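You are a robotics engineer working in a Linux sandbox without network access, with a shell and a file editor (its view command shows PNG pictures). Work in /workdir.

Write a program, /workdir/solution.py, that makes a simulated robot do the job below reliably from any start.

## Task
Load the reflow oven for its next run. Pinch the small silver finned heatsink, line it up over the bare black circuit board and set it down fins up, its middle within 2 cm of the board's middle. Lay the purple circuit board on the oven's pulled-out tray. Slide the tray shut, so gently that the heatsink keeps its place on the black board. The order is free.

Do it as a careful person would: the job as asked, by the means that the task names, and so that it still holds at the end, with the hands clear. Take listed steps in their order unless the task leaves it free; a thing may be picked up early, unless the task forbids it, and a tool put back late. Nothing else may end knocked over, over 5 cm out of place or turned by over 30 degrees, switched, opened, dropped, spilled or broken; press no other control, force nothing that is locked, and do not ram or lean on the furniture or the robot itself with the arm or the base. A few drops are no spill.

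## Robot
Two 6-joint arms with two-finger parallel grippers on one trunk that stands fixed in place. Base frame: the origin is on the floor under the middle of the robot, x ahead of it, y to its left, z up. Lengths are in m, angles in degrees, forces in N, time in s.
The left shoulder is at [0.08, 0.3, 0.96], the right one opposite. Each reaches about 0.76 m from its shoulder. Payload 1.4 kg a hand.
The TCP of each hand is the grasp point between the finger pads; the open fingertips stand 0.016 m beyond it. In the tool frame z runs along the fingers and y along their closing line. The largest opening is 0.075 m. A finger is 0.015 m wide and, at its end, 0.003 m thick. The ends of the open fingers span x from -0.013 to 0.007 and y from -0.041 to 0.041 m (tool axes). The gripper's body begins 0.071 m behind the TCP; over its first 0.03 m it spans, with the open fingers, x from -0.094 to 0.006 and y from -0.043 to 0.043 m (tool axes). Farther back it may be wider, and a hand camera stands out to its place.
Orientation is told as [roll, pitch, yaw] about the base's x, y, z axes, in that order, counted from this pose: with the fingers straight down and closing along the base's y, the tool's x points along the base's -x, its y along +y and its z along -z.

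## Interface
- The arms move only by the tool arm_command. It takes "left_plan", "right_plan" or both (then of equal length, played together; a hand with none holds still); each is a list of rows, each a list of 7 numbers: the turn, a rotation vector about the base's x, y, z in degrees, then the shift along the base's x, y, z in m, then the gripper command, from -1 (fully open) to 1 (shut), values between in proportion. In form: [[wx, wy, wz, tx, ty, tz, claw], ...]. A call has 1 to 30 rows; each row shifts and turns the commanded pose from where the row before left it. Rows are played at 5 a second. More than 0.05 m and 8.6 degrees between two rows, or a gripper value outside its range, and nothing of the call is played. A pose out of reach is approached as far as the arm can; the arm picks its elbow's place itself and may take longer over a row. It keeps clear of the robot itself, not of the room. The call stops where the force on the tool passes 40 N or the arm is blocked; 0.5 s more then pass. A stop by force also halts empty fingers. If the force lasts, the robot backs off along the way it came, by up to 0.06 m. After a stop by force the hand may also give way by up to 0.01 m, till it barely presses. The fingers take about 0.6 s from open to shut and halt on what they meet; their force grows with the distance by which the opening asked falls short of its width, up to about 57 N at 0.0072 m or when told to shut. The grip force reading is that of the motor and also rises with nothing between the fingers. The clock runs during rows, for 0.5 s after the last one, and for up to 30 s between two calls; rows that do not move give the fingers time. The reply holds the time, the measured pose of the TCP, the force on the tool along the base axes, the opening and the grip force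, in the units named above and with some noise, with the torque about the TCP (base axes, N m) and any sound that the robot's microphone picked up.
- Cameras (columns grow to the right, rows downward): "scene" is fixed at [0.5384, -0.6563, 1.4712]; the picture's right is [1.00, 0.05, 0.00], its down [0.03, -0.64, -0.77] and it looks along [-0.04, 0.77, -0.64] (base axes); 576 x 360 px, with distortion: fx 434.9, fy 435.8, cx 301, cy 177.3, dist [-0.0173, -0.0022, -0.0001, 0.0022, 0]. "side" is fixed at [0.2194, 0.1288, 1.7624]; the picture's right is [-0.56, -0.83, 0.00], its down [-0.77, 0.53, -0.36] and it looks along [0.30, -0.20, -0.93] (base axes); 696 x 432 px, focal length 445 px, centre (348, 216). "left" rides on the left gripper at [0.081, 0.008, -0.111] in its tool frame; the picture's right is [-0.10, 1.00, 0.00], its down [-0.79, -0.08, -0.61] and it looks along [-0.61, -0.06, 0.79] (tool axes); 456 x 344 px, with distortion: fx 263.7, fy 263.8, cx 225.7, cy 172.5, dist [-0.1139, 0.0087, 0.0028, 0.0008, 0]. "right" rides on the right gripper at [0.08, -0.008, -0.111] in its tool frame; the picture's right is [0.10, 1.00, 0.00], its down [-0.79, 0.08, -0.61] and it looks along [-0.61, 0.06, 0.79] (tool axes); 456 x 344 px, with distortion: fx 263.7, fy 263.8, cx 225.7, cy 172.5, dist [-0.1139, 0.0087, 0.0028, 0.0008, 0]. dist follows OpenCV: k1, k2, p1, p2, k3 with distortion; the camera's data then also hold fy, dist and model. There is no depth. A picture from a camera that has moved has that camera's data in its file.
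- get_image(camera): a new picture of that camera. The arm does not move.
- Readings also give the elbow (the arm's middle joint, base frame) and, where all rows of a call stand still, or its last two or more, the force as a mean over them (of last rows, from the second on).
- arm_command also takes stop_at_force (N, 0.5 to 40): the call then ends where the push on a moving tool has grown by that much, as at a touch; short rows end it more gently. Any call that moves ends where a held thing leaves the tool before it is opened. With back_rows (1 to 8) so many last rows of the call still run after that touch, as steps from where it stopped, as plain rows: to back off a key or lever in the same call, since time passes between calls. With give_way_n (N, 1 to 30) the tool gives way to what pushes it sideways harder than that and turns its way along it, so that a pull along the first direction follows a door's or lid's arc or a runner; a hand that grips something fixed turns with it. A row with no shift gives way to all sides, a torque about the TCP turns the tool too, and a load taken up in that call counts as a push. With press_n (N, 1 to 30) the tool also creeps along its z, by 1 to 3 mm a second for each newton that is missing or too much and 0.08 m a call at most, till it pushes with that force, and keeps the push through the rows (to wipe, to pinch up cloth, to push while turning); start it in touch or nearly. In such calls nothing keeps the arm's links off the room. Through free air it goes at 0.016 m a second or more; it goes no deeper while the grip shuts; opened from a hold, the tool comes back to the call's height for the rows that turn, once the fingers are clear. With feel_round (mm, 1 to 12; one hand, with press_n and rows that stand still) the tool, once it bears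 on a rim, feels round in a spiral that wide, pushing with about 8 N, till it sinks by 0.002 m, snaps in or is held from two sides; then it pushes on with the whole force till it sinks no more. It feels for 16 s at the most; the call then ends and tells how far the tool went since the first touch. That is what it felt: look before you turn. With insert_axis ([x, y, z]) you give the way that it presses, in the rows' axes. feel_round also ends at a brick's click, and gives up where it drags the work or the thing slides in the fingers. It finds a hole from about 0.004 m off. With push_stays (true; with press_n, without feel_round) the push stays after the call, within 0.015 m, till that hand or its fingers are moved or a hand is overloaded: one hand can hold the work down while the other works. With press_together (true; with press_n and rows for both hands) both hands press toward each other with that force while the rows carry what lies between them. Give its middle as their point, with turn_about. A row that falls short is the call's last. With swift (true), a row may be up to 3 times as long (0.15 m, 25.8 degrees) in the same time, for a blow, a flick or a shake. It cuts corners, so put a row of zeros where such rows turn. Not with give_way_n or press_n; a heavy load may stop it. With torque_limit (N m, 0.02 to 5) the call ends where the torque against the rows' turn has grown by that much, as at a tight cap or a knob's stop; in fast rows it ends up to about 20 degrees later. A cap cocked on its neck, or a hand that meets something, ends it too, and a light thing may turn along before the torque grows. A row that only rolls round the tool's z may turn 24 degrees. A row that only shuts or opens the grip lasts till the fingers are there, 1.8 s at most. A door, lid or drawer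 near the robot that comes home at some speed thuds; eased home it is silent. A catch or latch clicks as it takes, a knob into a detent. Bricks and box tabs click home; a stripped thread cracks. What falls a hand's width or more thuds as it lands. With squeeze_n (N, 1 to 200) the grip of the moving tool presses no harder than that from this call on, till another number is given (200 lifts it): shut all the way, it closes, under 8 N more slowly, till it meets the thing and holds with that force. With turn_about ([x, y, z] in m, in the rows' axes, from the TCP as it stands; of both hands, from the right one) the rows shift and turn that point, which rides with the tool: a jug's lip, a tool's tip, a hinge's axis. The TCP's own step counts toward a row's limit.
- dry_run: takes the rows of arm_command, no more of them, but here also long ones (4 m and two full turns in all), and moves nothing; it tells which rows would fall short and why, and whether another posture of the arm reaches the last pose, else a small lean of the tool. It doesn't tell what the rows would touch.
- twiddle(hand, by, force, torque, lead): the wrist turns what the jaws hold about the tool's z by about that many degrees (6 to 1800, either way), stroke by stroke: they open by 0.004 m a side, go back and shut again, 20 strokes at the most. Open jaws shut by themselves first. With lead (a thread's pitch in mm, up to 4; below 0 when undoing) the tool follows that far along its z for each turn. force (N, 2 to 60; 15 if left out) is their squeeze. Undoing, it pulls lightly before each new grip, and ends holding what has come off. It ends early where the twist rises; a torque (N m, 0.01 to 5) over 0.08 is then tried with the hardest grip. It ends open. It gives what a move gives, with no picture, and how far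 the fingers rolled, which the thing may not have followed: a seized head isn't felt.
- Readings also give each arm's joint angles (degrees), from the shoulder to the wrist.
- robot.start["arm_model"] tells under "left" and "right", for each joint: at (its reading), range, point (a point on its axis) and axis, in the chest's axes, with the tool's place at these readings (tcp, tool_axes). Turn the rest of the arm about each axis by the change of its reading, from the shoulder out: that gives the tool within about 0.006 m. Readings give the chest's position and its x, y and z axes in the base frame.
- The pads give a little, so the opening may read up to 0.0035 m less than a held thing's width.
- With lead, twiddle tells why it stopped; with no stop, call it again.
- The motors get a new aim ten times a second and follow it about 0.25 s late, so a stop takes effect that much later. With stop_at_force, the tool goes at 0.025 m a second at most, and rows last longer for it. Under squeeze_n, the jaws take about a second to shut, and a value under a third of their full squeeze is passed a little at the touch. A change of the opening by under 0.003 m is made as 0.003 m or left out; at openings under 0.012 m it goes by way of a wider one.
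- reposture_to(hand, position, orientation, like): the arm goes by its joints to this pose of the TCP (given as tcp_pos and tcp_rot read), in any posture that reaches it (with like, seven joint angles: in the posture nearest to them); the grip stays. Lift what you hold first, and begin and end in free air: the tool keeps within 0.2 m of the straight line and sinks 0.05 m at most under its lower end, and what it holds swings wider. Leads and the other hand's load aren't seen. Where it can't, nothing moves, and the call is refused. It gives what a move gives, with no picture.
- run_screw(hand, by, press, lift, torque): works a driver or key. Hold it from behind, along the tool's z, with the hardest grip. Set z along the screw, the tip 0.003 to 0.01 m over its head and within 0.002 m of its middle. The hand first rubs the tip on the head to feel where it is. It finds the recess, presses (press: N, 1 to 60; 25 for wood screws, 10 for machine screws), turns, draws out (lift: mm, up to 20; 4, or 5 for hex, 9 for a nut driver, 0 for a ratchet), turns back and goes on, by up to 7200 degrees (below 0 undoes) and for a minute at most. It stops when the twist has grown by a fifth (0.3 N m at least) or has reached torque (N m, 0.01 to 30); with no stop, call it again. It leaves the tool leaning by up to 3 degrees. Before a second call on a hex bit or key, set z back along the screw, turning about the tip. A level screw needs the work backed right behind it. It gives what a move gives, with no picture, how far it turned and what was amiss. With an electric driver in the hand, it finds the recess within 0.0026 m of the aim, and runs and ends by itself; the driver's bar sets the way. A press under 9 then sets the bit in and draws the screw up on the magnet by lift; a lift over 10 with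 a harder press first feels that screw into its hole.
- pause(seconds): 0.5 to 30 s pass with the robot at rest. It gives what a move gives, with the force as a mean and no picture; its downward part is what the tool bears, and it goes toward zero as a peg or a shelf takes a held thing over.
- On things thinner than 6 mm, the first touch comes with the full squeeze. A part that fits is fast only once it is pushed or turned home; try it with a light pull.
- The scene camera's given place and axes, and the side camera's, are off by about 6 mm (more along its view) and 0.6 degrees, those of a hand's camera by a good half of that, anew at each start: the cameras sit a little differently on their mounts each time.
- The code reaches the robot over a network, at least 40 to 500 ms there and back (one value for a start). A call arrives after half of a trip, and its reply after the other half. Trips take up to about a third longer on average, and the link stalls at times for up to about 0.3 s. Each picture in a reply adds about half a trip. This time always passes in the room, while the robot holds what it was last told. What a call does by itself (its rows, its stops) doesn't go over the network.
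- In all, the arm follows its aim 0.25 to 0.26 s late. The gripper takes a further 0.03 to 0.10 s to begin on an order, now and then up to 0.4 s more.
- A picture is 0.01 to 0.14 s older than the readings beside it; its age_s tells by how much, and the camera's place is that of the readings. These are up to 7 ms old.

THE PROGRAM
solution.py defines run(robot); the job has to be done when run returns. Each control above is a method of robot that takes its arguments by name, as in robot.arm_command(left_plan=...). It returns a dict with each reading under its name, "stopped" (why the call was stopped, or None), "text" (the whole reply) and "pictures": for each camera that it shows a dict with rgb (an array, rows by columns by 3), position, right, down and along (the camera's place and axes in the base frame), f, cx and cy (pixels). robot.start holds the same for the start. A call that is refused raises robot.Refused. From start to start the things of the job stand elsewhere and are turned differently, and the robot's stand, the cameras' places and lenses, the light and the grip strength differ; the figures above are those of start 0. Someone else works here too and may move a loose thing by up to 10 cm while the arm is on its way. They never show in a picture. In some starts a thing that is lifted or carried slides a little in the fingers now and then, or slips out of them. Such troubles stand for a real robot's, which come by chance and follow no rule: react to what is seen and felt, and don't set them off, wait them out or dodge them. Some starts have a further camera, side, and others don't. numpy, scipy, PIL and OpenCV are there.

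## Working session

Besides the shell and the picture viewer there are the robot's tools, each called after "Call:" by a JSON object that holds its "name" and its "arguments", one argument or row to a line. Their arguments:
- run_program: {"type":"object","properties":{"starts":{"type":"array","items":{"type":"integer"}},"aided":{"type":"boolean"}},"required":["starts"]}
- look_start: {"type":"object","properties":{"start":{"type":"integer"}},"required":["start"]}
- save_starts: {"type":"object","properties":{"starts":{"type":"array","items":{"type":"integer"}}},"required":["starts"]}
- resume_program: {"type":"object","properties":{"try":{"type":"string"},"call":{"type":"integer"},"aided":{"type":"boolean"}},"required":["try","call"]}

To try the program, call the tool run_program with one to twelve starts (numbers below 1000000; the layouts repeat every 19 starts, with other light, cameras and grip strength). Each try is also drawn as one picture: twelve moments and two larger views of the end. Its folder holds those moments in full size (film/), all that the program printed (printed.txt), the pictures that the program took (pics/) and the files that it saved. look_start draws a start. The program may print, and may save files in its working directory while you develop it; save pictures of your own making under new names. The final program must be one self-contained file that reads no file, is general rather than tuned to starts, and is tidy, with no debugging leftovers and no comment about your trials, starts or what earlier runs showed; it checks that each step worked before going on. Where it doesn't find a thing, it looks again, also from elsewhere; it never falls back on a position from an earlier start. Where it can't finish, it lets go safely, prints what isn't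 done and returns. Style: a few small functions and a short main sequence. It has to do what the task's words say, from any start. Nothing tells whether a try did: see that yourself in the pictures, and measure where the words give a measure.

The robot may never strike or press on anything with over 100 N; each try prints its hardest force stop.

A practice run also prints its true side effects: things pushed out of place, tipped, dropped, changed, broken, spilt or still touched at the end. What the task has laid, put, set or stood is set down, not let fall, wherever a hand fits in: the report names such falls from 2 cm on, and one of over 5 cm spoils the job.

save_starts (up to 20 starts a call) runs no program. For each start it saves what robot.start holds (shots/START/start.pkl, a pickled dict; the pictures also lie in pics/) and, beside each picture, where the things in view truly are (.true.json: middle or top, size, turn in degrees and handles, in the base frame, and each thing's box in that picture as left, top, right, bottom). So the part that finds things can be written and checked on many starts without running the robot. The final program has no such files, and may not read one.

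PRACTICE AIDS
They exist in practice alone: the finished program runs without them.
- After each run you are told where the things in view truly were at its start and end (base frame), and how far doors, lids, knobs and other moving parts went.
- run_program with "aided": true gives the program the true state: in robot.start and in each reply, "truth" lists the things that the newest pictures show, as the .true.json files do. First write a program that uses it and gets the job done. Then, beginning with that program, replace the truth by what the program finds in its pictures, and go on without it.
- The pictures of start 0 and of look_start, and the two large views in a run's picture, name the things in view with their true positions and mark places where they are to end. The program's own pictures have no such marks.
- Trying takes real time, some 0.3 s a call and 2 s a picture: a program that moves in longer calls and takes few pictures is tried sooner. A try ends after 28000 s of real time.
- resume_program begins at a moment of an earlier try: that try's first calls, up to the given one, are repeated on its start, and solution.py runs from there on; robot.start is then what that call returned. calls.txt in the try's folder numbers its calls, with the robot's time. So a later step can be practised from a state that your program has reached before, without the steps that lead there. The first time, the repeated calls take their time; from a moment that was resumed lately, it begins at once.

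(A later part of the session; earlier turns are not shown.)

```bash
cd /workdir/dev; cat p2_vision.py
```

```text
# ---------------------------------------------------------------- pictures

def sample(image, pixels, outside=0.0):
    flat = pixels.reshape(-1, pixels.shape[-2], 2).astype(np.float32)
    values = cv2.remap(image, flat, None, cv2.INTER_LINEAR, borderValue=outside)
    return values.reshape(pixels.shape[:-1] + image.shape[2:])


def hidden(points, eye, boxes):
    """Which points are hidden from the eye by one of the boxes."""
    sight = eye - points + 1e-9
    blocked = np.zeros(points.shape[:-1], bool)
    for low, high, *_ in boxes:
        a, b = (np.add(low, 4e-4) - points) / sight, (np.add(high, -4e-4) - points) / sight
        enter, leave = np.minimum(a, b).max(-1), np.maximum(a, b).min(-1)
        blocked |= (enter < leave) & (leave > 0) & (enter < 1)
    return blocked


def outline(boxes, eye):
    """Visible points on the boxes' silhouettes, with the edge's direction, the inward direction and the tint."""
    rows = []
    for low, high, tint in boxes:
        corners, facing = np.array([low, high]), np.array([eye < low, eye > high])
        for a, i, j in itertools.product(range(3), (0, 1), (0, 1)):
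            b, c = (a + 1) % 3, (a + 2) % 3
            if facing[i, b] != facing[j, c]:
                away = np.hypot(corners[i, b] - eye[b], corners[j, c] - eye[c])
                first, last = np.arctan2([low[a] + 0.005 - eye[a], high[a] - 0.005 - eye[a]], away)
                order, inward = np.argsort([a, b, c]), np.array([0, 1 - 2 * i, 1 - 2 * j])
                for t in eye[a] + away * np.tan(np.arange(first, last, 0.014)):
                    rows.append([*np.array([t, corners[i, b], corners[j, c]])[order], *np.eye(3)[a], *inward[order], *tint])
    rows = np.array(rows)
    return np.split(rows[~hidden(rows[:, :3], eye, boxes + KEEP_OUT)], [3, 6, 9], 1)


class View:
    """A picture with its camera's place and axes in the cell frame."""

    def __init__(self, picture, eye, axes):
        rgb = np.sqrt(picture["rgb"].astype(np.float32) / 255)
        grain = rgb[..., 0] - cv2.GaussianBlur(rgb[..., 0], (0, 0), 1.5)
        self.image = np.dstack([cv2.GaussianBlur(rgb, (0, 0), 0.7), cv2.GaussianBlur(abs(grain), (0, 0), 1.5)])
        self.free = np.ones(rgb.shape[:2], np.float32)
        self.focal = np.array([picture["f"], picture.get("fy", picture["f"])])
        self.centre = np.array([picture["cx"], picture["cy"]])
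        self.lens = picture.get("dist", np.zeros(5))
        self.eye, self.axes, self.registered = eye, axes, True

    def project(self, points):
        local = (points - self.eye) @ self.axes
        x, y = np.moveaxis(local[..., :2] / np.maximum(local[..., 2:], 1e-3), -1, 0)
        k1, k2, p1, p2 = self.lens[:4]
        r2 = np.minimum(x * x + y * y, 2.5)
        gain = 1 + r2 * (k1 + r2 * k2)
        bent = [x * gain + 2 * p1 * x * y + p2 * (r2 + 2 * x * x), y * gain + p1 * (r2 + 2 * y * y) + 2 * p2 * x * y]
        return np.stack(bent, -1) * self.focal + self.centre

    def cover(self, points, radius):
        """Leaves the convex hull of the points, widened by the radius, out of all measurements."""
        depth = (points - self.eye) @ self.axes[:, 2]
        if depth.min() > 0.01:
            filled = points[:, None, None] + np.linspace(0, 1, 4)[:, None] * (points - points[:, None])[:, :, None]
            hull = cv2.convexHull(self.project(filled.reshape(-1, 3)).clip(-2000, 2000).astype(np.int32))
            cv2.fillConvexPoly(self.free, hull, 0)
            cv2.polylines(self.free, [hull], True, 0, int(2 * radius * self.focal[0] / depth.mean()) + 2)

    def rectify(self, points, blockers):
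        """The picture's channels at a grid of points; not a number where they cannot be seen."""
        pixels = self.project(points)
        shade = hidden(points[::4, ::4], self.eye, blockers).astype(np.float32)
        unseen = (sample(self.free, pixels) < 0.99) | (cv2.resize(shade, points.shape[1::-1]) > 0)
        return np.where(unseen[..., None], np.float32("nan"), sample(self.image, pixels))

    def sharpness(self, points):
        """How finely a level surface is pictured at these points; about 1 for the fixed cameras."""
        distance = np.linalg.norm(points - self.eye, axis=-1)
        return np.float32((self.focal[0] / distance / 450) ** 2 * abs(self.eye[2] - points[..., 2]) / distance)

    def moved(self, error, pivot):
        """This view with its camera shifted, and turned about the pivot, by the error."""
        view, turn = copy.copy(self), Rotation.from_rotvec(error[3:]).as_matrix()
        view.eye, view.axes = pivot + error[:3] + turn @ (self.eye - pivot), turn @ self.axes
        return view

    def edge_table(self, boxes, pivot, reach):
        """Scans across the boxes' outline, up to reach pixels to either side.

        Returns how each outline point moves across with the camera's error, how exact it is, and for each
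        step of its scan the nearest edge: where that lies, how clear it is, and whether the spot is in view.
        """
        points, along, inward, tints = outline(boxes, self.eye)
        near = ((abs(self.project(points) - self.centre) < self.centre + reach).all(1)
                & ((points - self.eye) @ self.axes[:, 2] > 0.03))
        points, along, inward, tints = points[near], along[near], inward[near], tints[near]
        pixels = self.project(points)
        tangent = self.project(points + 0.001 * along) - pixels
        tangent /= np.linalg.norm(tangent, axis=1, keepdims=True) + 1e-9
        normal = tangent[:, ::-1] * [1, -1]
        normal *= np.sign(((self.project(points + 0.001 * inward) - pixels) * normal).sum(1, keepdims=True))
        slope = np.stack([((self.moved(1e-4 * step, pivot).project(points) - pixels) * normal).sum(1) / 1e-4
                          for step in np.eye(6)], 1)
        noise = np.hypot(0.8, 0.0012 * self.focal[0] / np.linalg.norm(points - self.eye, axis=1))

        steps = np.arange(-reach, reach + 0.1, 0.5)
        lines = pixels[:, None] + steps[:, None] * normal[:, None]
        profile = np.mean([sample(self.image, lines + k * tangent[:, None]) for k in (-2, 0, 2)], 0)
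        rise = np.roll(profile, -2, 1) - np.roll(profile, 2, 1)
        clear = np.maximum((rise * tints[:, None]).sum(-1), 0.3 * np.linalg.norm(rise[..., :3], axis=-1))
        visible = (ndimage.minimum_filter1d(sample(self.free, lines), 7, 1, mode="constant") > 0.99)
        peaks = visible & (clear > 0.02) & (clear == ndimage.maximum_filter1d(clear, 7, 1))
        _, (rows, nearest) = ndimage.distance_transform_edt(~peaks, (1e4, 1), return_indices=True)
        clarity = np.tanh(clear[rows, nearest] / 0.06) * peaks.any(1, keepdims=True)
        return slope, noise, np.stack([steps[nearest], clarity * visible, visible])

    def register(self, boxes, pivot, doubt):
        """Fits the boxes' outline to the picture's edges from many first guesses of the camera's error.

        Returns the corrected view, the error (a shift, and a turn about the pivot) and its covariance;
        if the edges do not fit, the view is left as it is and marked as not registered.
        """
        prior, error = np.linalg.inv(doubt), np.zeros(6)
        for reach, spread, scales in ((70, 1.5, (12, 8, 5, 3, 2, 1.5, 1)), (16, 0.3, (3, 2, 1.5, 1, 1)), (6, 0, (1, 1))):
            slope, noise, table = self.moved(error, pivot).edge_table(boxes, pivot, reach)
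            tries = error + spread * RANDOM.multivariate_normal(np.zeros(6), doubt, 400 if spread else 1)
            tries[0] = error
            for scale in scales:
                across = (tries - error) @ slope.T
                edge, clarity, visible = table[:, range(len(slope)), (2 * (across + reach) + 0.5).clip(0, 4 * reach).astype(int)]
                match = clarity / (1 + ((edge - across) / (scale * noise)) ** 2) ** 2
                merit = 0.3 * (match - 0.2 * visible).sum(1) - 0.5 * (tries @ prior * tries).sum(1)
                weight = 0.3 * match / (scale * noise ** 2)
                certainty = np.einsum("tn,ni,nj->tij", weight, slope, slope, optimize=True) + prior
                pull = (weight * (edge - across)) @ slope - tries @ prior
                tries = tries + np.linalg.solve(certainty, pull[..., None])[..., 0]
            best = merit.argmax()
            error = tries[best]
        self.fit = int(match[best].sum()), int(visible[best].sum()), error @ prior @ error
        self.registered = match[best].sum() > max(10, 0.25 * visible[best].sum())
        if not self.registered:
            return self, np.zeros(6), doubt
        return self.moved(error, pivot), error, np.linalg.inv(certainty[best])

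    def measure(self, marks, place, blockers):
        """Fits fine marks near a place, in distance and tilt too.

        Returns where their middle seems to be, the rotation vector from the place's pose to theirs, and the match.
        """
        middle = place[:3] + [0, 0, marks[0][0]]
        pairs = np.hstack([np.dstack([[inner, outer], np.full((2, len(inner)), z - marks[0][0])])
                           for z, _, inner, outer in marks])
        pairs, tints = turn_z(pairs, place[3]), np.vstack([[tint] * len(inner) for _, tint, inner, _ in marks])
        visible = ((sample(self.free, self.project(middle + pairs)) > 0.99)
                   & ~hidden(middle + pairs, self.eye, blockers)).all(0)
        if visible.mean() < 0.45:
            return middle, np.zeros(3), 0.0
        pairs, tints = pairs[:, visible], tints[visible]
        sight = (middle - self.eye) / np.linalg.norm(middle - self.eye)
        across = np.cross(sight, (0, 0, 1)) / np.hypot(*sight[:2])
        slides = np.array([across, np.cross(across, sight), sight])

        def match(fits, enough):
            turns = Rotation.from_rotvec(fits[:, 3:]).as_matrix().transpose(0, 2, 1)
            points = (middle + fits[:, :3] @ slides)[:, None, None] + pairs @ turns[:, None]
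            colours = sample(self.image, self.project(points))
            return np.tanh(((colours[:, 0] - colours[:, 1]) * tints).sum(-1) / enough).mean(1)

        def cost(fits):
            plausible = 3 * (fits[:, 3:5] ** 2).sum(1) + 20 * fits[:, 2] ** 2
            return plausible - match(fits, 0.08)

        play = np.array([0.014, 0.011, 0.018, 0.01, 0.01, 0.1])
        fit, _ = optimise(cost, -play, play, 5000, 5, [np.zeros(6)])
        play = np.array([0.002, 0.002, 0.008, 0.07, 0.07, 0.05])
        fit, _ = optimise(lambda fits: cost(fits) - match(fits, 0.25), fit - play, fit + play, 600, 10, [fit])
        return middle + fit[:3] @ slides, fit[3:], match(fit[None], 0.04)[0]


def mark(x, y, z, tint, gap=0.003, step=0.008):
    """A level rectangle that stands out in its tint, as pairs of points just inside and outside its border."""
    inner, outer = [], []
    for axis, (span, other) in enumerate(((x, y), (y, x))):
        count = max(1, round((other[1] - other[0]) / step))
        inset = min(gap, (span[1] - span[0]) / 2)
        for t, (edge, sign) in itertools.product(np.arange(0.5, count) / count, zip(span, (1, -1))):
            along = other[0] + t * (other[1] - other[0])
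            inner.append(np.roll([edge + sign * inset, along], axis))
            outer.append(np.roll([edge - sign * gap, along], axis))
    return z, tint, np.array(inner), np.array(outer)


def search(views, marks, zone, level, yaws, blockers=(), pitch=0.005):
    """The places in the zone where the marks match the views, each with its quality (0 to 1), best first."""
    size = max(np.linalg.norm(outer, axis=1).max() for *_, outer in marks) + 0.015
    cell_size = pitch / 4
    corner = np.array([zone[0][0], zone[1][0]]) - size
    plane = np.stack(np.meshgrid(*[np.arange(low - size, high + size, cell_size) for low, high in zone]), -1)
    groups = []
    for z in sorted({m[0] for m in marks}):
        points = np.dstack([plane, np.full(plane.shape[:2], level + z)])
        plans = [view.rectify(points, blockers) for view in views]
        for tint in sorted({m[1] for m in marks if m[0] == z}):
            pairs = np.stack([np.vstack([m[k] for m in marks if m[:2] == (z, tint)]) for k in (2, 3)])
            groups.append((pairs, [plan @ np.float32(tint) for plan in plans]))

    def match(spots, yaw, thin=1):
        at = ((spots - corner) / cell_size).astype(np.float32)[:, None]
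        c, s = np.cos(np.radians(yaw))[..., None], np.sin(np.radians(yaw))[..., None]
        weights = [view.sharpness(np.c_[spots, np.full(len(spots), level)])[:, None] for view in views]
        evidence, seen, count = 0, 0, 0
        for pairs, layers in groups:
            inner, outer = (at + np.float32(np.stack([c * x - s * y, s * x + c * y], -1) / cell_size)
                            for x, y in pairs[:, ::thin].transpose(0, 2, 1))
            total, heard = 0, 1e-9
            for layer, weight in zip(layers, weights):
                contrast = np.tanh((sample(layer, inner, np.nan) - sample(layer, outer, np.nan)) / 0.08)
                visible = np.isfinite(contrast)
                total = total + weight * np.where(visible, np.maximum(contrast, 0.6 * contrast), 0)
                heard = heard + weight * visible
            evidence, seen = evidence + (total / heard).sum(1), seen + (heard > 1e-6).sum(1)
            count += inner.shape[1]
        return evidence / np.maximum(seen, 0.8 * count)

    spots = grid(*[np.arange(low, high + 1e-6, pitch) for low, high in zone])
    coarse = np.array([match(spots, np.array(yaw), 3) for yaw in yaws])
    found, play = [], np.array([1.5 * pitch, 1.5 * pitch, abs(yaws[1] - yaws[0])])
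    for _ in range(8):
        k, i = np.unravel_index(coarse.argmax(), coarse.shape)
        seed = np.r_[spots[i], yaws[k]]
        (x, y, yaw), cost = optimise(lambda p: -match(p[:, :2], p[:, 2]), seed - play, seed + play, 200, 5, [seed])
        found.append((np.array([x, y, level, wrap(yaw)]), -cost))
        coarse[np.ix_(abs(wrap(yaws - yaws[k])) < 40, np.linalg.norm(spots - spots[i], axis=1) < 0.02)] = -1
    return sorted(found, key=lambda candidate: -candidate[1])


# ---------------------------------------------------------------- the parts

@dataclass
class Grip:
    """A way to pinch a part, in the part's frame."""
    point: tuple        # where the pads close
    heading: float      # the hand's yaw
    width: float
    opening: float      # of the fingers on their way in
    height: float       # of the fingertips over the part's foot
    play: float         # how far the pinch may move toward the hand

    @property
    def release(self):
        return self.width + 0.02


@dataclass(eq=False)
class Part:
    name: str
    size: tuple
    marks: list         # to find it by
    details: list       # to measure it by from nearby
    grips: list
    period: float = 360
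    place: np.ndarray = None
    base: "Part" = None                             # what it belongs on, if not the bare tray
    delivered: bool = False                         # whether a hand has set it down there
    misses: list = field(default_factory=list)      # places where a close look did not find it

    @property
    def yaws(self):
        return np.arange(0, self.period, 12.0)

    def missed(self, place):
        return sum(np.linalg.norm(place[:2] - miss[:2]) < 0.025 for miss in self.misses)

    def points(self, places, counts=(3, 3, 2)):
        """A grid of points through the part's box, for each place."""
        spans = [np.linspace(-s / 2, s / 2, n) for s, n in zip(self.size[:2], counts)]
        local = grid(*spans, np.linspace(0, self.size[2], counts[2]))
        return places[..., None, :3] + turn_z(local, places[..., 3:])

    def distance(self, points):
        length, width, height = self.size
        box = (-length / 2, -width / 2, 0), (length / 2, width / 2, height)
        return box_distance(turn_z(points - self.place[:3], -self.place[3]), [box])


def disc(x, y, z, tint, gap, count):
    """A round spot of 2.8 mm radius, given as a mark is."""
    ring = turn_z([1, 0, 0], np.arange(count) * 360 / count)[:, :2]
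    return z, tint, (x, y) + (0.0028 - gap) * ring, (x, y) + (0.0028 + gap) * ring


def make_heatsink():
    top, fins = 0.022, np.linspace(-0.02425, 0.02425, 10)
    flanks, ends = grid(fins, np.linspace(-0.016, 0.016, 4)), grid(fins, (-0.0188, 0.0188))
    details = [(top, WHITE, flanks, flanks + (step, 0)) for step in (-0.0022, 0.0022)]
    outermost = grid(fins[[0, -1]], np.linspace(-0.016, 0.016, 16))
    details += [(top, WHITE, ends, ends * (1, 1.13))] * 2 + [(top, WHITE, outermost, outermost * (11 / 9, 1))]
    grips = [Grip((0, 0, 0), heading, 0.04, 0.064, 0.007, 0.012) for heading in (0, 180)]
    grips += [Grip((0, 0, 0), heading, 0.05, 0.072, 0.007, 0.008) for heading in (90, 270)]
    marks = [mark((-0.025, 0.025), (-0.02, 0.02), top, FINNED, 0.0035, 0.004)]
    return Part("heatsink", (0.05, 0.04, top), marks, details, grips, 180)


def make_boards():
    top, corners = BOARD_THICKNESS, grid((-0.04, 0.04), (-0.025, 0.025))
    pads = [disc(x, y, top, GOLD, 0.0022, 4) for x, y in corners]
    fine_pads = [disc(x, y, top, YELLOW, 0.0011, 12) for x, y in corners]
    rows = [((-0.0135, 0.0135), y) for y in ((0.012, 0.018), (-0.018, -0.012))]
    black = Part("black board", (0.09, 0.06, top),
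                 pads + [mark(*row, top, GOLD, 0.0025) for row in rows] +
                 [mark((-0.045, 0.045), (-0.03, 0.03), top, DARK, 0.002, 0.01),
                  mark((-0.032, 0.017), (-0.028, -0.02), top, GOLD, 0.002, 0.012)],
                 fine_pads + [mark(*row, top, YELLOW, 0.0012, 0.004) for row in rows], [])
    block = (-0.032, 0.017), (0.0175, 0.0275), 0.0135, GREEN
    purple = Part("purple board", (0.09, 0.06, 0.014),
                  pads + [mark((-0.045, 0.045), (-0.03, 0.03), top, PURPLE, 0.0025), mark(*block, 0.004, 0.005),
                          mark((-0.031, 0.017), (-0.027, -0.017), top, GOLD, 0.002, 0.012)] +
                  [disc(x, 0.008, 0.013, WHITE, 0.0022, 4) for x in (0.022, 0.033)],
                  fine_pads + [disc(0.032, -0.018, top, YELLOW, 0.0011, 8), mark(*block, 0.0012, 0.007)],
                  [Grip((-0.006, 0.0225, 0), heading, 0.01, 0.032, 0.004, 0.012) for heading in (0, 180)] +
                  [Grip((-0.038, -0.0025, 0), heading, 0.008, 0.032, 0.003, 0.004) for heading in (90, 270)])
    return black, purple
```

```bash
cd /workdir/dev; cat p3_robot.py
```

```text
# ---------------------------------------------------------------- the cell as seen, and the hands

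NO_LOAD = np.zeros((0, 3))


class Setback(Exception):
    """A step did not work out; the job may go on after a fresh look."""


def camera_pose(picture):
    axes = np.array([picture["right"], picture["down"], picture["along"]]).T
    return np.array(picture["position"]), Rotation.from_matrix(axes).as_matrix()


class Cell:
    """Where the oven stands, what lies around it, and the cameras and hands that work there."""

    def __init__(self, robot, origin):
        self.robot, self.origin = robot, origin[:3]
        self.turn = Rotation.from_euler("z", origin[3], degrees=True).as_matrix()
        self.slid = 0.0
        self.parts = self.heatsink, self.black, self.purple = make_heatsink(), *make_boards()
        self.heatsink.base = self.black
        self.hands = [Hand(self, "left", 1), Hand(self, "right", -1)]
        self.cameras = {name: None for name in FIXED_CAMERAS if name in robot.start["pictures"]}

    def from_base(self, points):
        return (points - self.origin) @ self.turn

    def to_base(self, points):
        return points @ self.turn.T + self.origin

    def on_drawer(self, *boxes):
        """The boxes as far as the drawer has slid."""
        step = [self.slid, 0, 0]
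        return [(np.add(low, step), np.add(high, step), tint) for low, high, tint in boxes]

    def landmarks(self):
        return LANDMARKS + OVEN_FRONT + self.on_drawer(PANEL, TRAY, WINDOW)

    def fixtures(self):
        return LANDMARKS + KEEP_OUT + self.on_drawer(PANEL, TRAY_AND_BELOW, HANDLE)

    def distance(self, points, skip=()):
        """From each point to the nearest fixture, part or the robot's trunk."""
        trunk = self.from_base(np.array(TRUNK))
        gaps = [part.distance(points) for part in self.parts if part.place is not None and part not in skip]
        return np.min([box_distance(points, self.fixtures() + [trunk]), *gaps], 0)

    def snap(self, camera):
        return self.robot.get_image(camera=camera)["pictures"][camera]

    def mask_arms(self, view, owner=None):
        for hand in self.hands:
            for hull in hand_hulls(hand.opening) + ([hand.load] if len(hand.load) else []):
                view.cover(hand.tcp + hull @ hand.axes.T, 0.003 if hand is owner else 0.008)
            if hand is not owner:
                for ends, radius in hand.limbs():
                    view.cover(np.array(ends), radius)

    def look(self):
        """Fresh views from the fixed cameras; each is registered to the landmarks once."""
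        views = []
        for name, pose in self.cameras.items():
            picture = self.snap(name)
            eye, axes = camera_pose(picture)
            view = View(picture, *(pose or (self.from_base(eye), self.turn.T @ axes)))
            self.mask_arms(view)
            if pose is None:
                view = view.register(self.landmarks(), view.eye, CAMERA_DOUBT)[0]
                self.cameras[name] = (view.eye, view.axes) if view.registered else None
            views.append(view)
        return views


class Hand:
    """One arm. Its readings are corrected by what its camera sees of the landmarks."""

    def __init__(self, cell, name, side):
        self.cell, self.name, self.side = cell, name, side
        self.shift, self.twist, self.doubt = np.zeros(3), np.eye(3), FIRST_DOUBT
        self.claw, self.load, self.poor_views = -1.0, NO_LOAD, []
        self.read(cell.robot.start)

    def read(self, reply):
        turn = Rotation.from_euler("xyz", reply[self.name + "_tcp_rot"], degrees=True).as_matrix()
        self.tcp = self.cell.from_base(np.array(reply[self.name + "_tcp_pos"])) + self.shift
        self.axes = self.twist @ self.cell.turn.T @ turn @ FINGERS_DOWN
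        self.elbow = self.cell.from_base(np.array(reply[self.name + "_elbow"]))
        self.opening = reply[self.name + "_opening"]

    @property
    def pose(self):
        yaw, roll, pitch = Rotation.from_matrix(self.axes @ FINGERS_DOWN).as_euler("ZXY", degrees=True)
        return np.r_[self.tcp, yaw, -pitch, roll]

    def arm(self, tcp, axes):
        """The reserve of reach and the arm's balls for true tool poses."""
        cell = self.cell
        reserve, centres, radii = arm_posture(self.side, cell.to_base(tcp - self.shift), cell.turn @ self.twist.T @ axes)
        return reserve, cell.from_base(centres) + self.shift, radii

    def limbs(self):
        """The arm as (end points, radius) of capsules."""
        motor, _, knuckle, _ = self.arm(self.tcp, self.axes)[1]
        wrist, palm, eye = self.tcp + np.array([WRIST, [-0.044, 0, -0.1], EYE]) @ self.axes.T
        shoulder = self.cell.from_base(np.array([0.08, 0.3 * self.side, 0.96]))
        return [((shoulder, self.elbow), 0.06), ((self.elbow, knuckle), 0.055), ((knuckle, wrist, motor), 0.05),
                ((wrist, palm), 0.04), ((palm, eye), 0.025)]

    def gaps(self, poses, opening, skip=(), landing=False):
        """For each pose the clearances of hand, load and arm, and last the reserve of reach.

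        At a landing the fingertips are meant to be near what is under them, so they count as raised.
        """
        tcp, axes = poses[..., :3], tool_axes(poses)
        reserve, centres, radii = self.arm(tcp, axes)
        balls = hand_balls(self.side, opening)
        ends = fingertips(opening) if landing else np.vstack([fingertips(opening), self.load])
        points = tcp[..., None, :] + np.vstack([balls[:, :3], ends]) @ np.swapaxes(axes, -1, -2)
        points[..., len(balls):, 2] += 0.02 * landing
        gaps = self.cell.distance(np.concatenate([points, centres], -2), skip)
        return np.concatenate([gaps - np.r_[balls[:, 3], np.zeros(len(ends)), radii], reserve[..., None] - 0.004], -1)

    def look(self):
        """A view from the hand's camera, registered to the landmarks."""
        picture = self.cell.snap(self.name)
        eye, axes = camera_pose(picture)
        lever = self.cell.from_base(eye) + self.shift - self.tcp
        view = View(picture, self.tcp + self.twist @ lever, self.twist @ self.cell.turn.T @ axes)
        self.cell.mask_arms(view, self)
        view, error, doubt = view.register(self.cell.landmarks(), self.tcp, self.doubt + LEAST_DOUBT)
        self.correct(error, doubt)
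        return view

    def correct(self, error, doubt):
        turn = Rotation.from_rotvec(error[3:]).as_matrix()
        self.shift, self.twist, self.doubt = self.shift + error[:3], turn @ self.twist, doubt
        self.tcp, self.axes = self.tcp + error[:3], turn @ self.axes

    def align(self, point, tilt, eye, expected):
        """Corrects the hand by a level surface that seemed, from the eye, to lie at this point and tilt.

        The surface may itself have moved sideways, the more likely the larger the surprise. Returns where it lies.
        """
        surprise, sight = np.r_[expected - point, -tilt[:2]], (point - eye) / np.linalg.norm(point - eye)
        wander = max(0.003, surprise[:2] @ surprise[:2] / 0.04) ** 2
        noise = np.diag([wander + 1e-6, wander + 1e-6, 1e-6, 0.02 ** 2, 0.02 ** 2])
        noise[:3, :3] += 0.0025 ** 2 * np.outer(sight, sight)
        slope, doubt = np.eye(6)[:5], 4 * self.doubt + LEAST_DOUBT
        slope[:3, 3:] = np.cross(point - self.tcp, np.eye(3))
        trust = np.linalg.inv(slope @ doubt @ slope.T + noise)
        gain = doubt @ slope.T @ trust
        self.correct(gain @ surprise, doubt - gain @ slope @ doubt)
        return expected[:2] - wander * (trust @ surprise)[:2]

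    def play(self, rows, **options):
        """Plays rows of [turn, shift] in the base frame; raises a setback if the arm is stopped."""
        for first in range(0, len(rows), 30):
            plan = [[*map(float, row), self.claw] for row in rows[first:first + 30]]
            before = self.pose
            reply = self.cell.robot.arm_command(**{self.name + "_plan": plan}, **options)
            for hand in self.cell.hands:
                hand.read(reply)
            self.doubt = self.doubt + DRIFT * stride(self.pose - before)
            if reply["stopped"]:
                raise Setback(f"the {self.name} arm was stopped: {reply['stopped']}")

    def move(self, change, speed):
        """Commands a straight move by this change of pose, counted from where the hand is now."""
        count = int(np.ceil(stride(change) / (0.2 * speed) + 1e-6))
        path = self.pose + np.minimum(np.arange(count + 2) / count, 1)[:, None] * change
        axes = self.cell.turn @ self.twist.T @ tool_axes(path)
        turns = Rotation.from_matrix(axes[1:] @ axes[:-1].transpose(0, 2, 1)).as_rotvec(degrees=True)
        self.play(np.c_[turns, np.diff(path[:, :3], axis=0) @ self.cell.turn.T])

    def reach(self, pose, within=0.003, speed=0.06):
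        """Goes straight to the pose, making up for what the soft joints fall short; backs off if it is held up."""
        start, strain = self.pose, np.zeros(6)
        for _ in range(4):
            if stride(pose - self.pose, 600) < within:
                return
            self.move(pose - self.pose, speed)
            strain += pose - self.pose
            if np.linalg.norm(strain[:3]) > 0.034:
                back = start - self.pose
                self.move(back * min(1, 0.03 / stride(back + 1e-6)) - strain, 0.06)
                raise Setback(f"the {self.name} hand was held up on its way")

    def glide(self, start, end, skip, speed):
        """Follows a straight leg, in pieces that are the shorter the less room there is."""
        room = self.gaps(np.linspace(start, end, 16), self.opening, skip)[:, :-1].min()
        if room < 0.03 and stride(end - start) > max(1.5 * room, 0.02):
            self.glide(start, (start + end) / 2, skip, speed)
            self.glide((start + end) / 2, end, skip, speed)
        else:
            self.reach(end, np.clip(0.35 * room, 0.003, 0.012), speed)

    def travel(self, goal, skip=(), speed=0.1):
        """Goes to the pose by a route that keeps clear of everything but the skipped parts."""
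        start = self.pose
        blend = np.clip(1 - abs(np.linspace(0, 3, 34)[:, None] - np.arange(4)), 0, 1)

        def corners(bends):
            return np.linspace(start, goal, 4) + np.pad(bends.reshape(-1, 2, 5), ((0, 0), (1, 1), (0, 1)))

        def cost(bends):
            poses = blend @ corners(bends)
            legs = stride(np.diff(poses, axis=1))
            danger = 2 * risk(self.gaps(poses, self.opening, skip), 0.009)
            if len(self.load):      # carried low and over the bench, in case it slips
                danger += 20 * (poses[..., 2] - BENCH_Z).clip(0) + 100 * (-0.15 - poses[..., 0]).clip(0)
            return (legs * (1 + danger[:, 1:] + danger[:, :-1])).sum(1)

        for least_play, effort in ((0.03, 200), (0.08, 400), (0.15, 800)):
            play = min(least_play + stride(goal - start), 0.15) * np.array([1, 1, 1, 250, 200] * 2)
            bends, _ = optimise(cost, -play, play, effort, 12, [np.zeros(10), play * ([0, 0, 0.5, 0, 0] * 2)])
            route = corners(bends)[0]
            least = self.gaps(blend @ route, self.opening, skip).min(1)
            if least.min() > min(least[0] - 0.003, least[-1] - 0.003, 0.004):
                for leg in zip(route, route[1:]):
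                    self.glide(*leg, skip, speed)
                return
        raise Setback(f"no clear way for the {self.name} hand")

    def creep(self, goal, way, give, step=0.004, speed=0.012):
        """Feels its way to the goal along a direction, step by step.

        A touch shows as command that does not turn into motion. Stops when that adds up to give, and returns it.
        """
        way, wound = np.array(way, float), 0.0
        while wound < give:
            gap = goal - self.pose
            ahead = gap[:3] @ way
            if ahead < 0.001:
                break
            length, before = np.clip(ahead, step / 2, step), self.tcp
            aside = (gap - np.r_[ahead * way, 0, 0, 0]) * (0.5 if wound < 0.003 else 0.2)
            self.move(aside + np.r_[length * way, 0, 0, 0], speed)
            moved = (self.tcp - before) @ way
            wound = 0.0 if moved > 0.6 * length else wound + length - moved
        return wound

    def set_opening(self, opening, **options):
        self.claw = 1 - 2 * opening / MAX_OPENING
        self.play(np.zeros((3, 6)), **options)

    def park(self):
        home = self.cell.from_base(np.array([0.28, 0.33 * self.side, 1.05]))
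        if np.linalg.norm(home - self.tcp) > 0.03:
            self.travel(np.r_[home, 0, 20, 0], speed=0.15)


def stride(change, degrees=200):
    """The size of a change of pose in metres, with so many degrees counting as one."""
    return np.sqrt((change[..., :3] ** 2).sum(-1) + (change[..., 3:] ** 2).sum(-1) / degrees ** 2)


def shifted(x, y, z):
    return np.array([x, y, z, 0, 0, 0])
```

```bash
cd /workdir/dev; cat p4_task.py
```

```text
# ---------------------------------------------------------------- finding things

BENCH_ZONE = (((-0.2, 0.1), (-0.55, 0.55)), BENCH_Z)
TRAY_ZONE = (((-0.09, 0.09), (-0.14, 0.14)), TRAY_Z)
SEEN, MEASURED = 0.45, 0.68                                     # the match it takes from afar, and from close by


def find_cell(robot):
    """Finds the oven with its pulled-out tray in a fixed camera; lifts the hands out of the way if need be."""
    marks = [mark((low[0], high[0]), (low[1], high[1]), high[2], tint, 0.008, 0.025)
             for low, high, tint in (PANEL, TRAY, LANDMARKS[0], LANDMARKS[2])]
    pictures = robot.start["pictures"]
    for _ in range(3):
        views = [View(pictures[name], *camera_pose(pictures[name])) for name in FIXED_CAMERAS if name in pictures]
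        origin, quality = search(views, marks, ((0.35, 0.8), (-0.35, 0.35)), 0, np.arange(-12, 13, 3.0), pitch=0.01)[0]
        if quality > 0.35:
            return Cell(robot, origin)
        rows = [[0, 0, 0, -0.005, 0, 0.02, -1]] * 4
        robot.arm_command(left_plan=rows, right_plan=rows)
        pictures = {name: robot.get_image(camera=name)["pictures"][name] for name in pictures}
    return None


def survey(cell):
    """Parks the hands and returns the views of all cameras."""
    for hand in cell.hands:
        hand.park()
    near = [hand.look() for hand in cell.hands]
    return cell.look() + [view for view in near if view.registered]


def locate(cell, part, views):
    """Searches the tray and the bench for the part and notes its place; tells whether it was seen."""
    zones = [TRAY_ZONE] if part is cell.black else [TRAY_ZONE, BENCH_ZONE]
    taken = [cell.purple] if part is not cell.purple and cell.purple.place is not None else []
    found = [(quality - 0.08 * part.missed(place), place) for zone in zones
             for place, quality in search(views, part.marks, *zone, part.yaws, cell.fixtures())
             if all(other.distance(place[:3]) > 0.005 for other in taken)]
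    quality, place = max(found, key=lambda candidate: candidate[0], default=(0, None))
    if quality >= SEEN:
        part.place = place
    return quality >= SEEN


def measure(hand, part, view):
    """Measures the part from close by, near where it is thought to be; tells whether it is there."""
    fixtures, (x, y, level, expected_yaw) = hand.cell.fixtures(), part.place
    zone = (x - 0.025, x + 0.025), (y - 0.025, y + 0.025)
    guesses = [part.place, search([view], part.marks, zone, level, part.yaws, fixtures)[0][0]]
    fits = [(*view.measure(part.details, guess, fixtures), guess[3]) for guess in guesses]
    middle, turn, quality, yaw = max(fits, key=lambda fit: fit[2])
    if quality < MEASURED - 0.05 * part.missed(part.place):
        hand.poor_views.append(view.eye)
        return False
    spot = hand.align(middle, turn, view.eye, np.array([x, y, level + part.details[0][0]]))
    turned = (yaw + np.degrees(turn[2]) - expected_yaw + part.period / 2) % part.period - part.period / 2
    part.place = np.r_[spot, level, expected_yaw + turned]
    return True


def confirm(hand, part):
    """Measures the part from where the hand is; gives up the step if it is not there."""
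    if not measure(hand, part, hand.look()):
        part.misses.append(part.place)
        raise Setback(f"the {part.name} is not where it seemed to be")


def in_sight(points):
    """Tool-frame points as the hand's camera sees them: tangents across, and away from the fingers."""
    local = (points - EYE) @ EYE_AXES
    return local[..., :2] / np.maximum(local[..., 2:], 1e-3)


def viewpoint(hand, points, near, distance=0.2, weight=4):
    """A pose, not far from a given one, from which the hand's camera looks down on the points; and its cost."""
    target, held = points.mean(0), in_sight(np.vstack([hand.load, [0, 0, 0]]))

    def cost(free):
        poses = np.c_[free, np.zeros(len(free))]
        axes = tool_axes(poses)
        eyes = poses[:, :3] + axes @ EYE
        seen = in_sight((points - poses[:, None, :3]) @ axes)
        lost = (((seen > held.min(0) - 0.04) & (seen < held.max(0) + 0.04)).all(-1)
                | (abs(seen - (0, 0.33)) > (0.7, 0.23)).any(-1)
                | hidden(points + 0 * eyes[:, None], eyes[:, None] - (0, 0, 0.01), hand.cell.fixtures()))
        span = np.linalg.norm(target - eyes, axis=1)
        depression = np.degrees(np.arcsin((eyes[:, 2] - target[2]) / span))
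        tried = sum(np.exp(-((eyes - eye) ** 2).sum(1) / 0.05 ** 2) for eye in hand.poor_views)
        return (3 * risk(hand.gaps(poses, hand.opening), 0.009) + 4 * lost.mean(1) + 2 * tried
                + (((seen.mean(1) - (0, 0.3)) / (0.5, 0.3)) ** 2).sum(1) + (np.maximum(42 - depression, 0) / 15) ** 2
                + (3 * (span / distance - 1)) ** 2 + weight * stride(poses - near))

    low, high = np.r_[target + [-0.3, -0.3, 0.05], -110, 0], np.r_[target + [0.1, 0.3, 0.3], 110, 60]
    best, least = optimise(cost, low, high, 1200, 14, [near[:5] + [0, 0, 0.03, 0, -10]])
    return np.r_[best, 0], least


def bring(hand, pose):
    """Takes one hand to a pose, with the other out of its way."""
    for other in hand.cell.hands:
        if other is not hand:
            other.park()
    hand.travel(pose)


def hover(cell, points, distance):
    """Brings the better placed hand to where it sees the points, and returns it."""
    options = [(*viewpoint(hand, points, hand.pose, distance, 0.5), hand) for hand in cell.hands]
    pose, _, hand = min(options, key=lambda option: option[1])
    bring(hand, pose)
    return hand


def find(cell, part, views):
    """Finds the part in the given views, or else looks for it from nearer by."""
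    if locate(cell, part, views):
        return
    spots = [(0, -0.06, TRAY_Z), (0, 0.06, TRAY_Z)]
    if part is not cell.black:
        spots += [(-0.08, y, BENCH_Z) for y in (-0.24, -0.42, 0.24, 0.42)] + [(-0.17, 0, BENCH_Z)]
    last = part.place[:3] if part.place is not None else (-0.08, 0.3 if part is cell.purple else -0.3, BENCH_Z)
    for spot in sorted(spots, key=lambda point: np.linalg.norm(np.subtract(point, last))):
        hand = hover(cell, spot + grid((-0.04, 0, 0.04), (-0.04, 0, 0.04), (0.01,)), 0.26)
        view = hand.look()
        if locate(cell, part, [view]):
            return
        hand.poor_views.append(view.eye)
    raise Setback(f"the {part.name} is nowhere to be seen")


# ---------------------------------------------------------------- planning a transfer

def margin(cell, part, places, base):
    """How much room for error the places leave: to the middle of a base part, or else as a free spot on the tray."""
    if base is not None:
        return 0.02 - np.linalg.norm(places[..., :2] - base.place[:2], axis=-1) - 2 * (places[..., 2] < TRAY_Z)
    points = part.points(places, (9, 7, 1))
    inside = np.minimum(points[..., :2] - TRAY[0][:2], TRAY[1][:2] - points[..., :2]).min(-1)
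    apart = [other.distance(points) for other in cell.parts if other is not part and other.place is not None]
    return np.min([inside, *apart], 0).min(-1) - 2 * (places[..., 2] < TRAY_Z)


@dataclass
class Transfer:
    """How a hand takes a part and sets it down, on a base part or else on a free spot of the tray.

    The settings are, for the pick: skew to the grip's heading, pinch offset, pitch, slant of the approach;
    and for setting down: x and y from the goal's middle, the hand's yaw, added pitch, roll, slant of the retreat.
    """
    hand: Hand
    part: Part
    grip: Grip
    base: Part
    settings: np.ndarray = None
    cost: float = np.inf

    def landing(self, places, offset, yaw, pitch, roll, slant):
        """The pose in which the hand holds the part at its place, and the pose above from which it gets there."""
        poses = np.stack(np.broadcast_arrays(0.0, 0.0, 0.0, wrap(yaw), pitch, roll), -1)
        axes, back = tool_axes(poses), turn_z([-1, 0, 0], yaw)
        pinch = places[..., :3] + turn_z(self.grip.point, places[..., 3]) + back * offset[..., None]
        poses[..., :2] = (pinch - axes @ PINCH)[..., :2]
        poses[..., 2] = places[..., 2] + self.grip.height - (axes[..., 2, :] @ fingertips(0).T).min(-1)
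        above = poses.copy()
        above[..., :3] += 0.04 * (back * slant[..., None] + [0, 0, 1])
        return poses, above

    def pick_poses(self, settings):
        skew, offset, pitch, slant = settings.T[:4]
        place = self.part.place
        return self.landing(place, offset, place[3] + self.grip.heading + skew, pitch, 0, slant)

    def places(self, settings):
        middle = self.base.place[:3] + [0, 0, self.base.size[2]] if self.base else np.array([0, 0, TRAY_Z])
        x, y, yaw = settings.T[4:7]
        return np.stack(np.broadcast_arrays(middle[0] + x, middle[1] + y, middle[2], yaw - self.grip.heading), -1)

    def put_poses(self, settings):
        _, offset, pitch, _, _, _, yaw, nod, roll, slant = settings.T
        return self.landing(self.places(settings), offset, yaw, pitch + nod, roll, slant)

    def gaps(self, poses, opening):
        skip = [self.part]
        return np.concatenate([self.hand.gaps(pose, opening, skip, True) for pose in poses], -1)

    def pick_cost(self, settings):
        skew, offset, pitch, slant = settings.T[:4]
        return (risk(self.gaps(self.pick_poses(settings), self.grip.opening)) + 0.3 * (skew / 15) ** 2
                + 0.15 * (offset / self.grip.play) ** 4 + 0.2 * (pitch / 50) ** 2 + 0.05 * slant)

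    def put_cost(self, settings):
        places, (nod, roll, slant) = self.places(settings), settings.T[7:]
        room = margin(self.hand.cell, self.part, places, self.base)
        poses = self.put_poses(settings)
        cost = risk(self.gaps(poses, self.grip.release)) + risk(room[:, None] - 0.009)
        if self.base:       # best square to the base
            cost += 0.1 * np.sin(np.radians(2 * (places[:, 3] - self.base.place[3]))) ** 2
        return cost + 0.4 * (nod / 10) ** 2 + 0.4 * (roll / 6) ** 2 + 0.05 * slant

    def plan(self):
        """Chooses all settings, or with the part in hand those for setting it down."""
        x, y = (0.01, 0.01) if self.base else (0.065, 0.115)
        low = np.array([-15, 0, 0, 0, -x, -y, -130, -10, -6, 0])
        high = np.array([15, 1.5 * self.grip.play, 58, 1, x, y, 130, 10, 6, 1])
        if len(self.hand.load):
            low[:4] = high[:4] = self.settings[:4]

            def cost(settings):
                return self.put_cost(settings) + 2 * stride(self.put_poses(settings)[1] - self.hand.pose)
            self.settings, _ = optimise(cost, low, high, 600, 10, [self.settings])
        else:
            self.settings, self.cost = optimise(lambda s: self.pick_cost(s) + self.put_cost(s), low, high, 600, 16)
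        return self

    def can_pick(self):
        return self.gaps(self.pick_poses(self.settings), self.grip.opening).min() > 0

    def can_put(self):
        room = margin(self.hand.cell, self.part, self.places(self.settings), self.base)
        return room > 0.006 and self.gaps(self.put_poses(self.settings), self.grip.release).min() > 0


def choose_transfer(cell, part):
    """The safest transfer; if the base cannot be served directly, one to a free spot from which it can."""
    hands = cell.hands if abs(part.place[1]) < 0.16 else [cell.hands[int(part.place[1] < 0)]]
    for goal in dict.fromkeys([part.base, None]):
        options = [Transfer(hand, part, grip, goal).plan() for hand in hands for grip in part.grips]
        options = [option for option in options if option.can_pick() and option.can_put()]
        if options:
            return min(options, key=lambda option: option.cost)
    raise Setback(f"no hand can get at the {part.name}")


# ---------------------------------------------------------------- the steps of the job

DOWN, UP, INWARD = (0, 0, -1), (0, 0, 1), (1, 0, 0)


def approach(cell, part):
    """Brings open fingers over the part, checked from close by, and returns the transfer to be made."""
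    unconfirmed = None
    for _ in range(4):
        transfer, planned = choose_transfer(cell, part), part.place
        hand = transfer.hand
        bring(hand, viewpoint(hand, part.points(planned), transfer.pick_poses(transfer.settings)[1])[0])
        confirm(hand, part)
        if stride(part.place - planned) > 0.03 or not transfer.can_pick():
            continue
        seen = part.place
        hand.set_opening(transfer.grip.opening)
        hand.travel(transfer.pick_poses(transfer.settings)[1])
        if measure(hand, part, hand.look()):
            if stride(part.place - seen) < 0.025:
                return transfer
        elif unconfirmed is not None and stride(seen - unconfirmed) < 0.015:
            return transfer     # it lay still in between: the view from here is merely too flat
        unconfirmed = seen
        hand.set_opening(MAX_OPENING)
    raise Setback(f"the {part.name} does not stay where it was seen")


def lower(hand, pose, above, depth):
    """Lowers the hand from above to a pose, and up to depth beyond it unless it touches; returns what is left."""
    hand.reach(above)
    hand.move(0.6 * (pose - above), 0.05)
    strain = hand.creep(pose + shifted(0, 0, 0.005), DOWN, 0.018)
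    if strain < 0.006:
        strain = hand.creep(pose - shifted(0, 0, depth), DOWN, 0.006)
    if strain > 0.004:
        hand.move(shifted(0, 0, strain), 0.05)
    return hand.tcp[2] - pose[2]


def rise(hand, height):
    hand.creep(hand.pose + shifted(0, 0, height), UP, 0.04, 0.008, 0.03)


def lift(hand, part):
    """Lifts the held part a little, draws it out from under whatever overhangs it, and lifts it clear."""
    rise(hand, 0.008)
    shifts = grid(*[np.linspace(-0.05, 0.05, 21)] * 2, *[[0]] * 4)
    poses = hand.pose + shifts[:, None] + np.linspace(0, shifted(0, 0, 0.036), 4)
    cost = risk(hand.gaps(poses, hand.opening, [part])).sum(1) + (stride(shifts) / 0.02) ** 2
    part.place = part.place + shifts[cost.argmin(), :4]
    for pose in poses[cost.argmin(), [0, 2, 3]]:
        hand.reach(pose, 0.004)


def pick(transfer):
    hand, part, grip = transfer.hand, transfer.part, transfer.grip
    if lower(hand, *transfer.pick_poses(transfer.settings), 0.001) > 0.006:
        raise Setback(f"the fingers did not get down beside the {part.name}")
    hand.set_opening(0, squeeze_n=30)
    if abs(hand.opening - grip.width) > 0.005:
        raise Setback(f"the fingers closed to {hand.opening:.3f} m, not on the {part.name}")
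    square = transfer.pick_poses(transfer.settings * np.r_[0, np.ones(9)])[0]
    hand.load, part.delivered = (part.points(part.place, (4, 3, 2)) - square[:3]) @ tool_axes(square), False
    lift(hand, part)
    check_hold(transfer)


def check_hold(transfer):
    if transfer.hand.opening < transfer.grip.width - 0.006:
        transfer.hand.load = NO_LOAD
        raise Setback(f"the {transfer.part.name} slipped out of the fingers")


def set_down(transfer, pose, above):
    """Lowers the part from above till it bears, lets go and withdraws the way it came."""
    hand = transfer.hand
    if lower(hand, pose, above, 0.015) > 0.02:
        raise Setback(f"the {transfer.part.name} met something on its way down")
    check_hold(transfer)
    hand.load = NO_LOAD
    hand.set_opening(transfer.grip.release)
    rise(hand, 0.008)
    hand.reach(hand.pose + 0.8 * (above - pose), 0.005)
    hand.set_opening(MAX_OPENING)


def carry(cell, transfer, pose):
    """Carries the part to a pose and takes bearings from the black board; tells whether it was measured."""
    hand = transfer.hand
    hand.travel(pose, [transfer.part], 0.07)
    check_hold(transfer)
    if measure(hand, cell.black, hand.look()):
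        return True
    locate(cell, cell.black, cell.look())
    return False


def put(cell, transfer):
    """Carries the part to the tray, lines it up and sets it down."""
    hand, part, black = transfer.hand, transfer.part, cell.black
    for _ in range(3):
        for _ in range(2 if transfer.base else 0):
            above = transfer.put_poses(transfer.settings)[1]
            if carry(cell, transfer, viewpoint(hand, black.points(black.place), above)[0]):
                break
        if not transfer.plan().can_put():
            raise Setback(f"there is no room to set the {part.name} down")
        planned = black.place
        carry(cell, transfer, transfer.put_poses(transfer.settings)[1])
        if np.linalg.norm(black.place[:2] - planned[:2]) < 0.01:
            set_down(transfer, *transfer.put_poses(transfer.settings))
            part.place, part.delivered = transfer.places(transfer.settings), transfer.base is part.base
            return
    raise Setback(f"the place for the {part.name} keeps changing")


def recover(cell, transfer):
    """Puts back whatever is still held, opens the fingers and lifts the hands clear."""
    if transfer and len(transfer.hand.load):
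        try:
            check_hold(transfer)
            pose, above = transfer.pick_poses(transfer.settings)
            transfer.hand.travel(above, [transfer.part], 0.07)
            set_down(transfer, pose, above)
        except Setback as setback:
            print(f"While putting it back: {setback}.")
    for hand in cell.hands:
        if len(hand.load):
            hand.creep(hand.pose - shifted(0, 0, 0.15), DOWN, 0.018)
            hand.load = NO_LOAD
        if hand.claw > -1:
            hand.set_opening(min(hand.opening + 0.02, MAX_OPENING))
            rise(hand, 0.035)
            hand.set_opening(MAX_OPENING)


def misplaced(cell, room):
    """Looks at everything afresh; returns the parts that do not lie where they belong with this much room."""
    views = survey(cell)
    find(cell, cell.purple, views)
    find(cell, cell.heatsink, views)
    (locate if cell.heatsink.delivered else find)(cell, cell.black, views)
    parts = [part for part in (cell.purple, cell.heatsink) if margin(cell, part, part.place, part.base) < room]
    if cell.heatsink not in parts and not cell.heatsink.delivered:
        confirm(hover(cell, cell.heatsink.points(cell.heatsink.place), 0.2), cell.heatsink)
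        cell.heatsink.delivered = True
    return parts


def load_tray(cell):
    """Moves one part after the other till both are seen in place; returns those that are not."""
    transfer, parts = None, [cell.purple, cell.heatsink]
    for room in [0.005] * 8 + [0.002] * 6:
        try:
            recover(cell, transfer)
            parts = misplaced(cell, room)
            if not parts:
                break
            transfer = approach(cell, parts[0])
            pick(transfer)
            put(cell, transfer)
        except Setback as setback:
            print(f"Looking again: {setback}.")
    recover(cell, transfer)
    return parts


def push_tray(cell):
    """Pushes the panel slowly with closed fingers, and eases it home till it goes no farther."""
    hand, start = cell.hands[0], cell.slid

    def push_poses(settings, slid):
        y, z, yaw, pitch = settings.T
        poses = np.stack(np.broadcast_arrays(PANEL[0][0] + slid, y, z, yaw, pitch, 0), -1)
        poses[..., :3] -= tool_axes(poses) @ [-0.003, 0, 0.019]
        return poses

    def cost(settings):
        total = (((settings - [0.1, 0.945, -10, 80]) / [0.05, 0.02, 30, 10]) ** 2).sum(1)
        for cell.slid in (TRAVEL, start):
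            total += risk(hand.gaps(push_poses(settings, cell.slid), 0, cell.parts, True))
        return total

    settings, _ = optimise(cost, (0.085, 0.92, -40, 50), (0.14, 0.95, 20, 85), 300, 8)
    bring(hand, push_poses(settings, start - 0.04))
    hand.look()
    hand.set_opening(0, squeeze_n=10)
    hand.reach(push_poses(settings, start - 0.02))
    hand.creep(push_poses(settings, TRAVEL - 0.012), INWARD, 0.1, 0.01, 0.025)
    hand.creep(push_poses(settings, TRAVEL + 0.06), INWARD, 0.005, 0.003, 0.003)
    cell.slid = TRAVEL
    hand.creep(push_poses(settings, TRAVEL - 0.05), (-1, 0, 0), 0.15, 0.02, 0.06)


def shut_tray(cell):
    """Shuts the tray and checks that it is home; tells whether it is."""
    marks = [mark((-0.158, -0.146), (-0.06, 0.06), 0.9, DARK, 0.004), mark(*zip(PANEL[0][:2], PANEL[1]), PANEL[1][2], WHITE, 0.004, 0.02)]
    for part in cell.parts:
        part.place = None
    for _ in range(3):
        try:
            push_tray(cell)
        except Setback as setback:
            print(f"Looking again: {setback}.")
            cell.hands[0].move(shifted(-0.04, 0, 0), 0.05)
        place, quality = search(survey(cell), marks, ((0, TRAVEL + 0.01), (0, 0)), 0, np.array([0, 0.5]), LANDMARKS)[0]
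        if quality > 0.3:
            cell.slid = min(place[0], TRAVEL)
        if cell.slid > TRAVEL - 0.006:
            return True
    return False


def run(robot):
    cell = find_cell(robot)
    if cell is None:
        print("Not done: the oven was not found.")
        return
    done = not load_tray(cell) and shut_tray(cell)
    for hand in cell.hands:
        hand.park()
    print("Done." if done else "Not done.")
```

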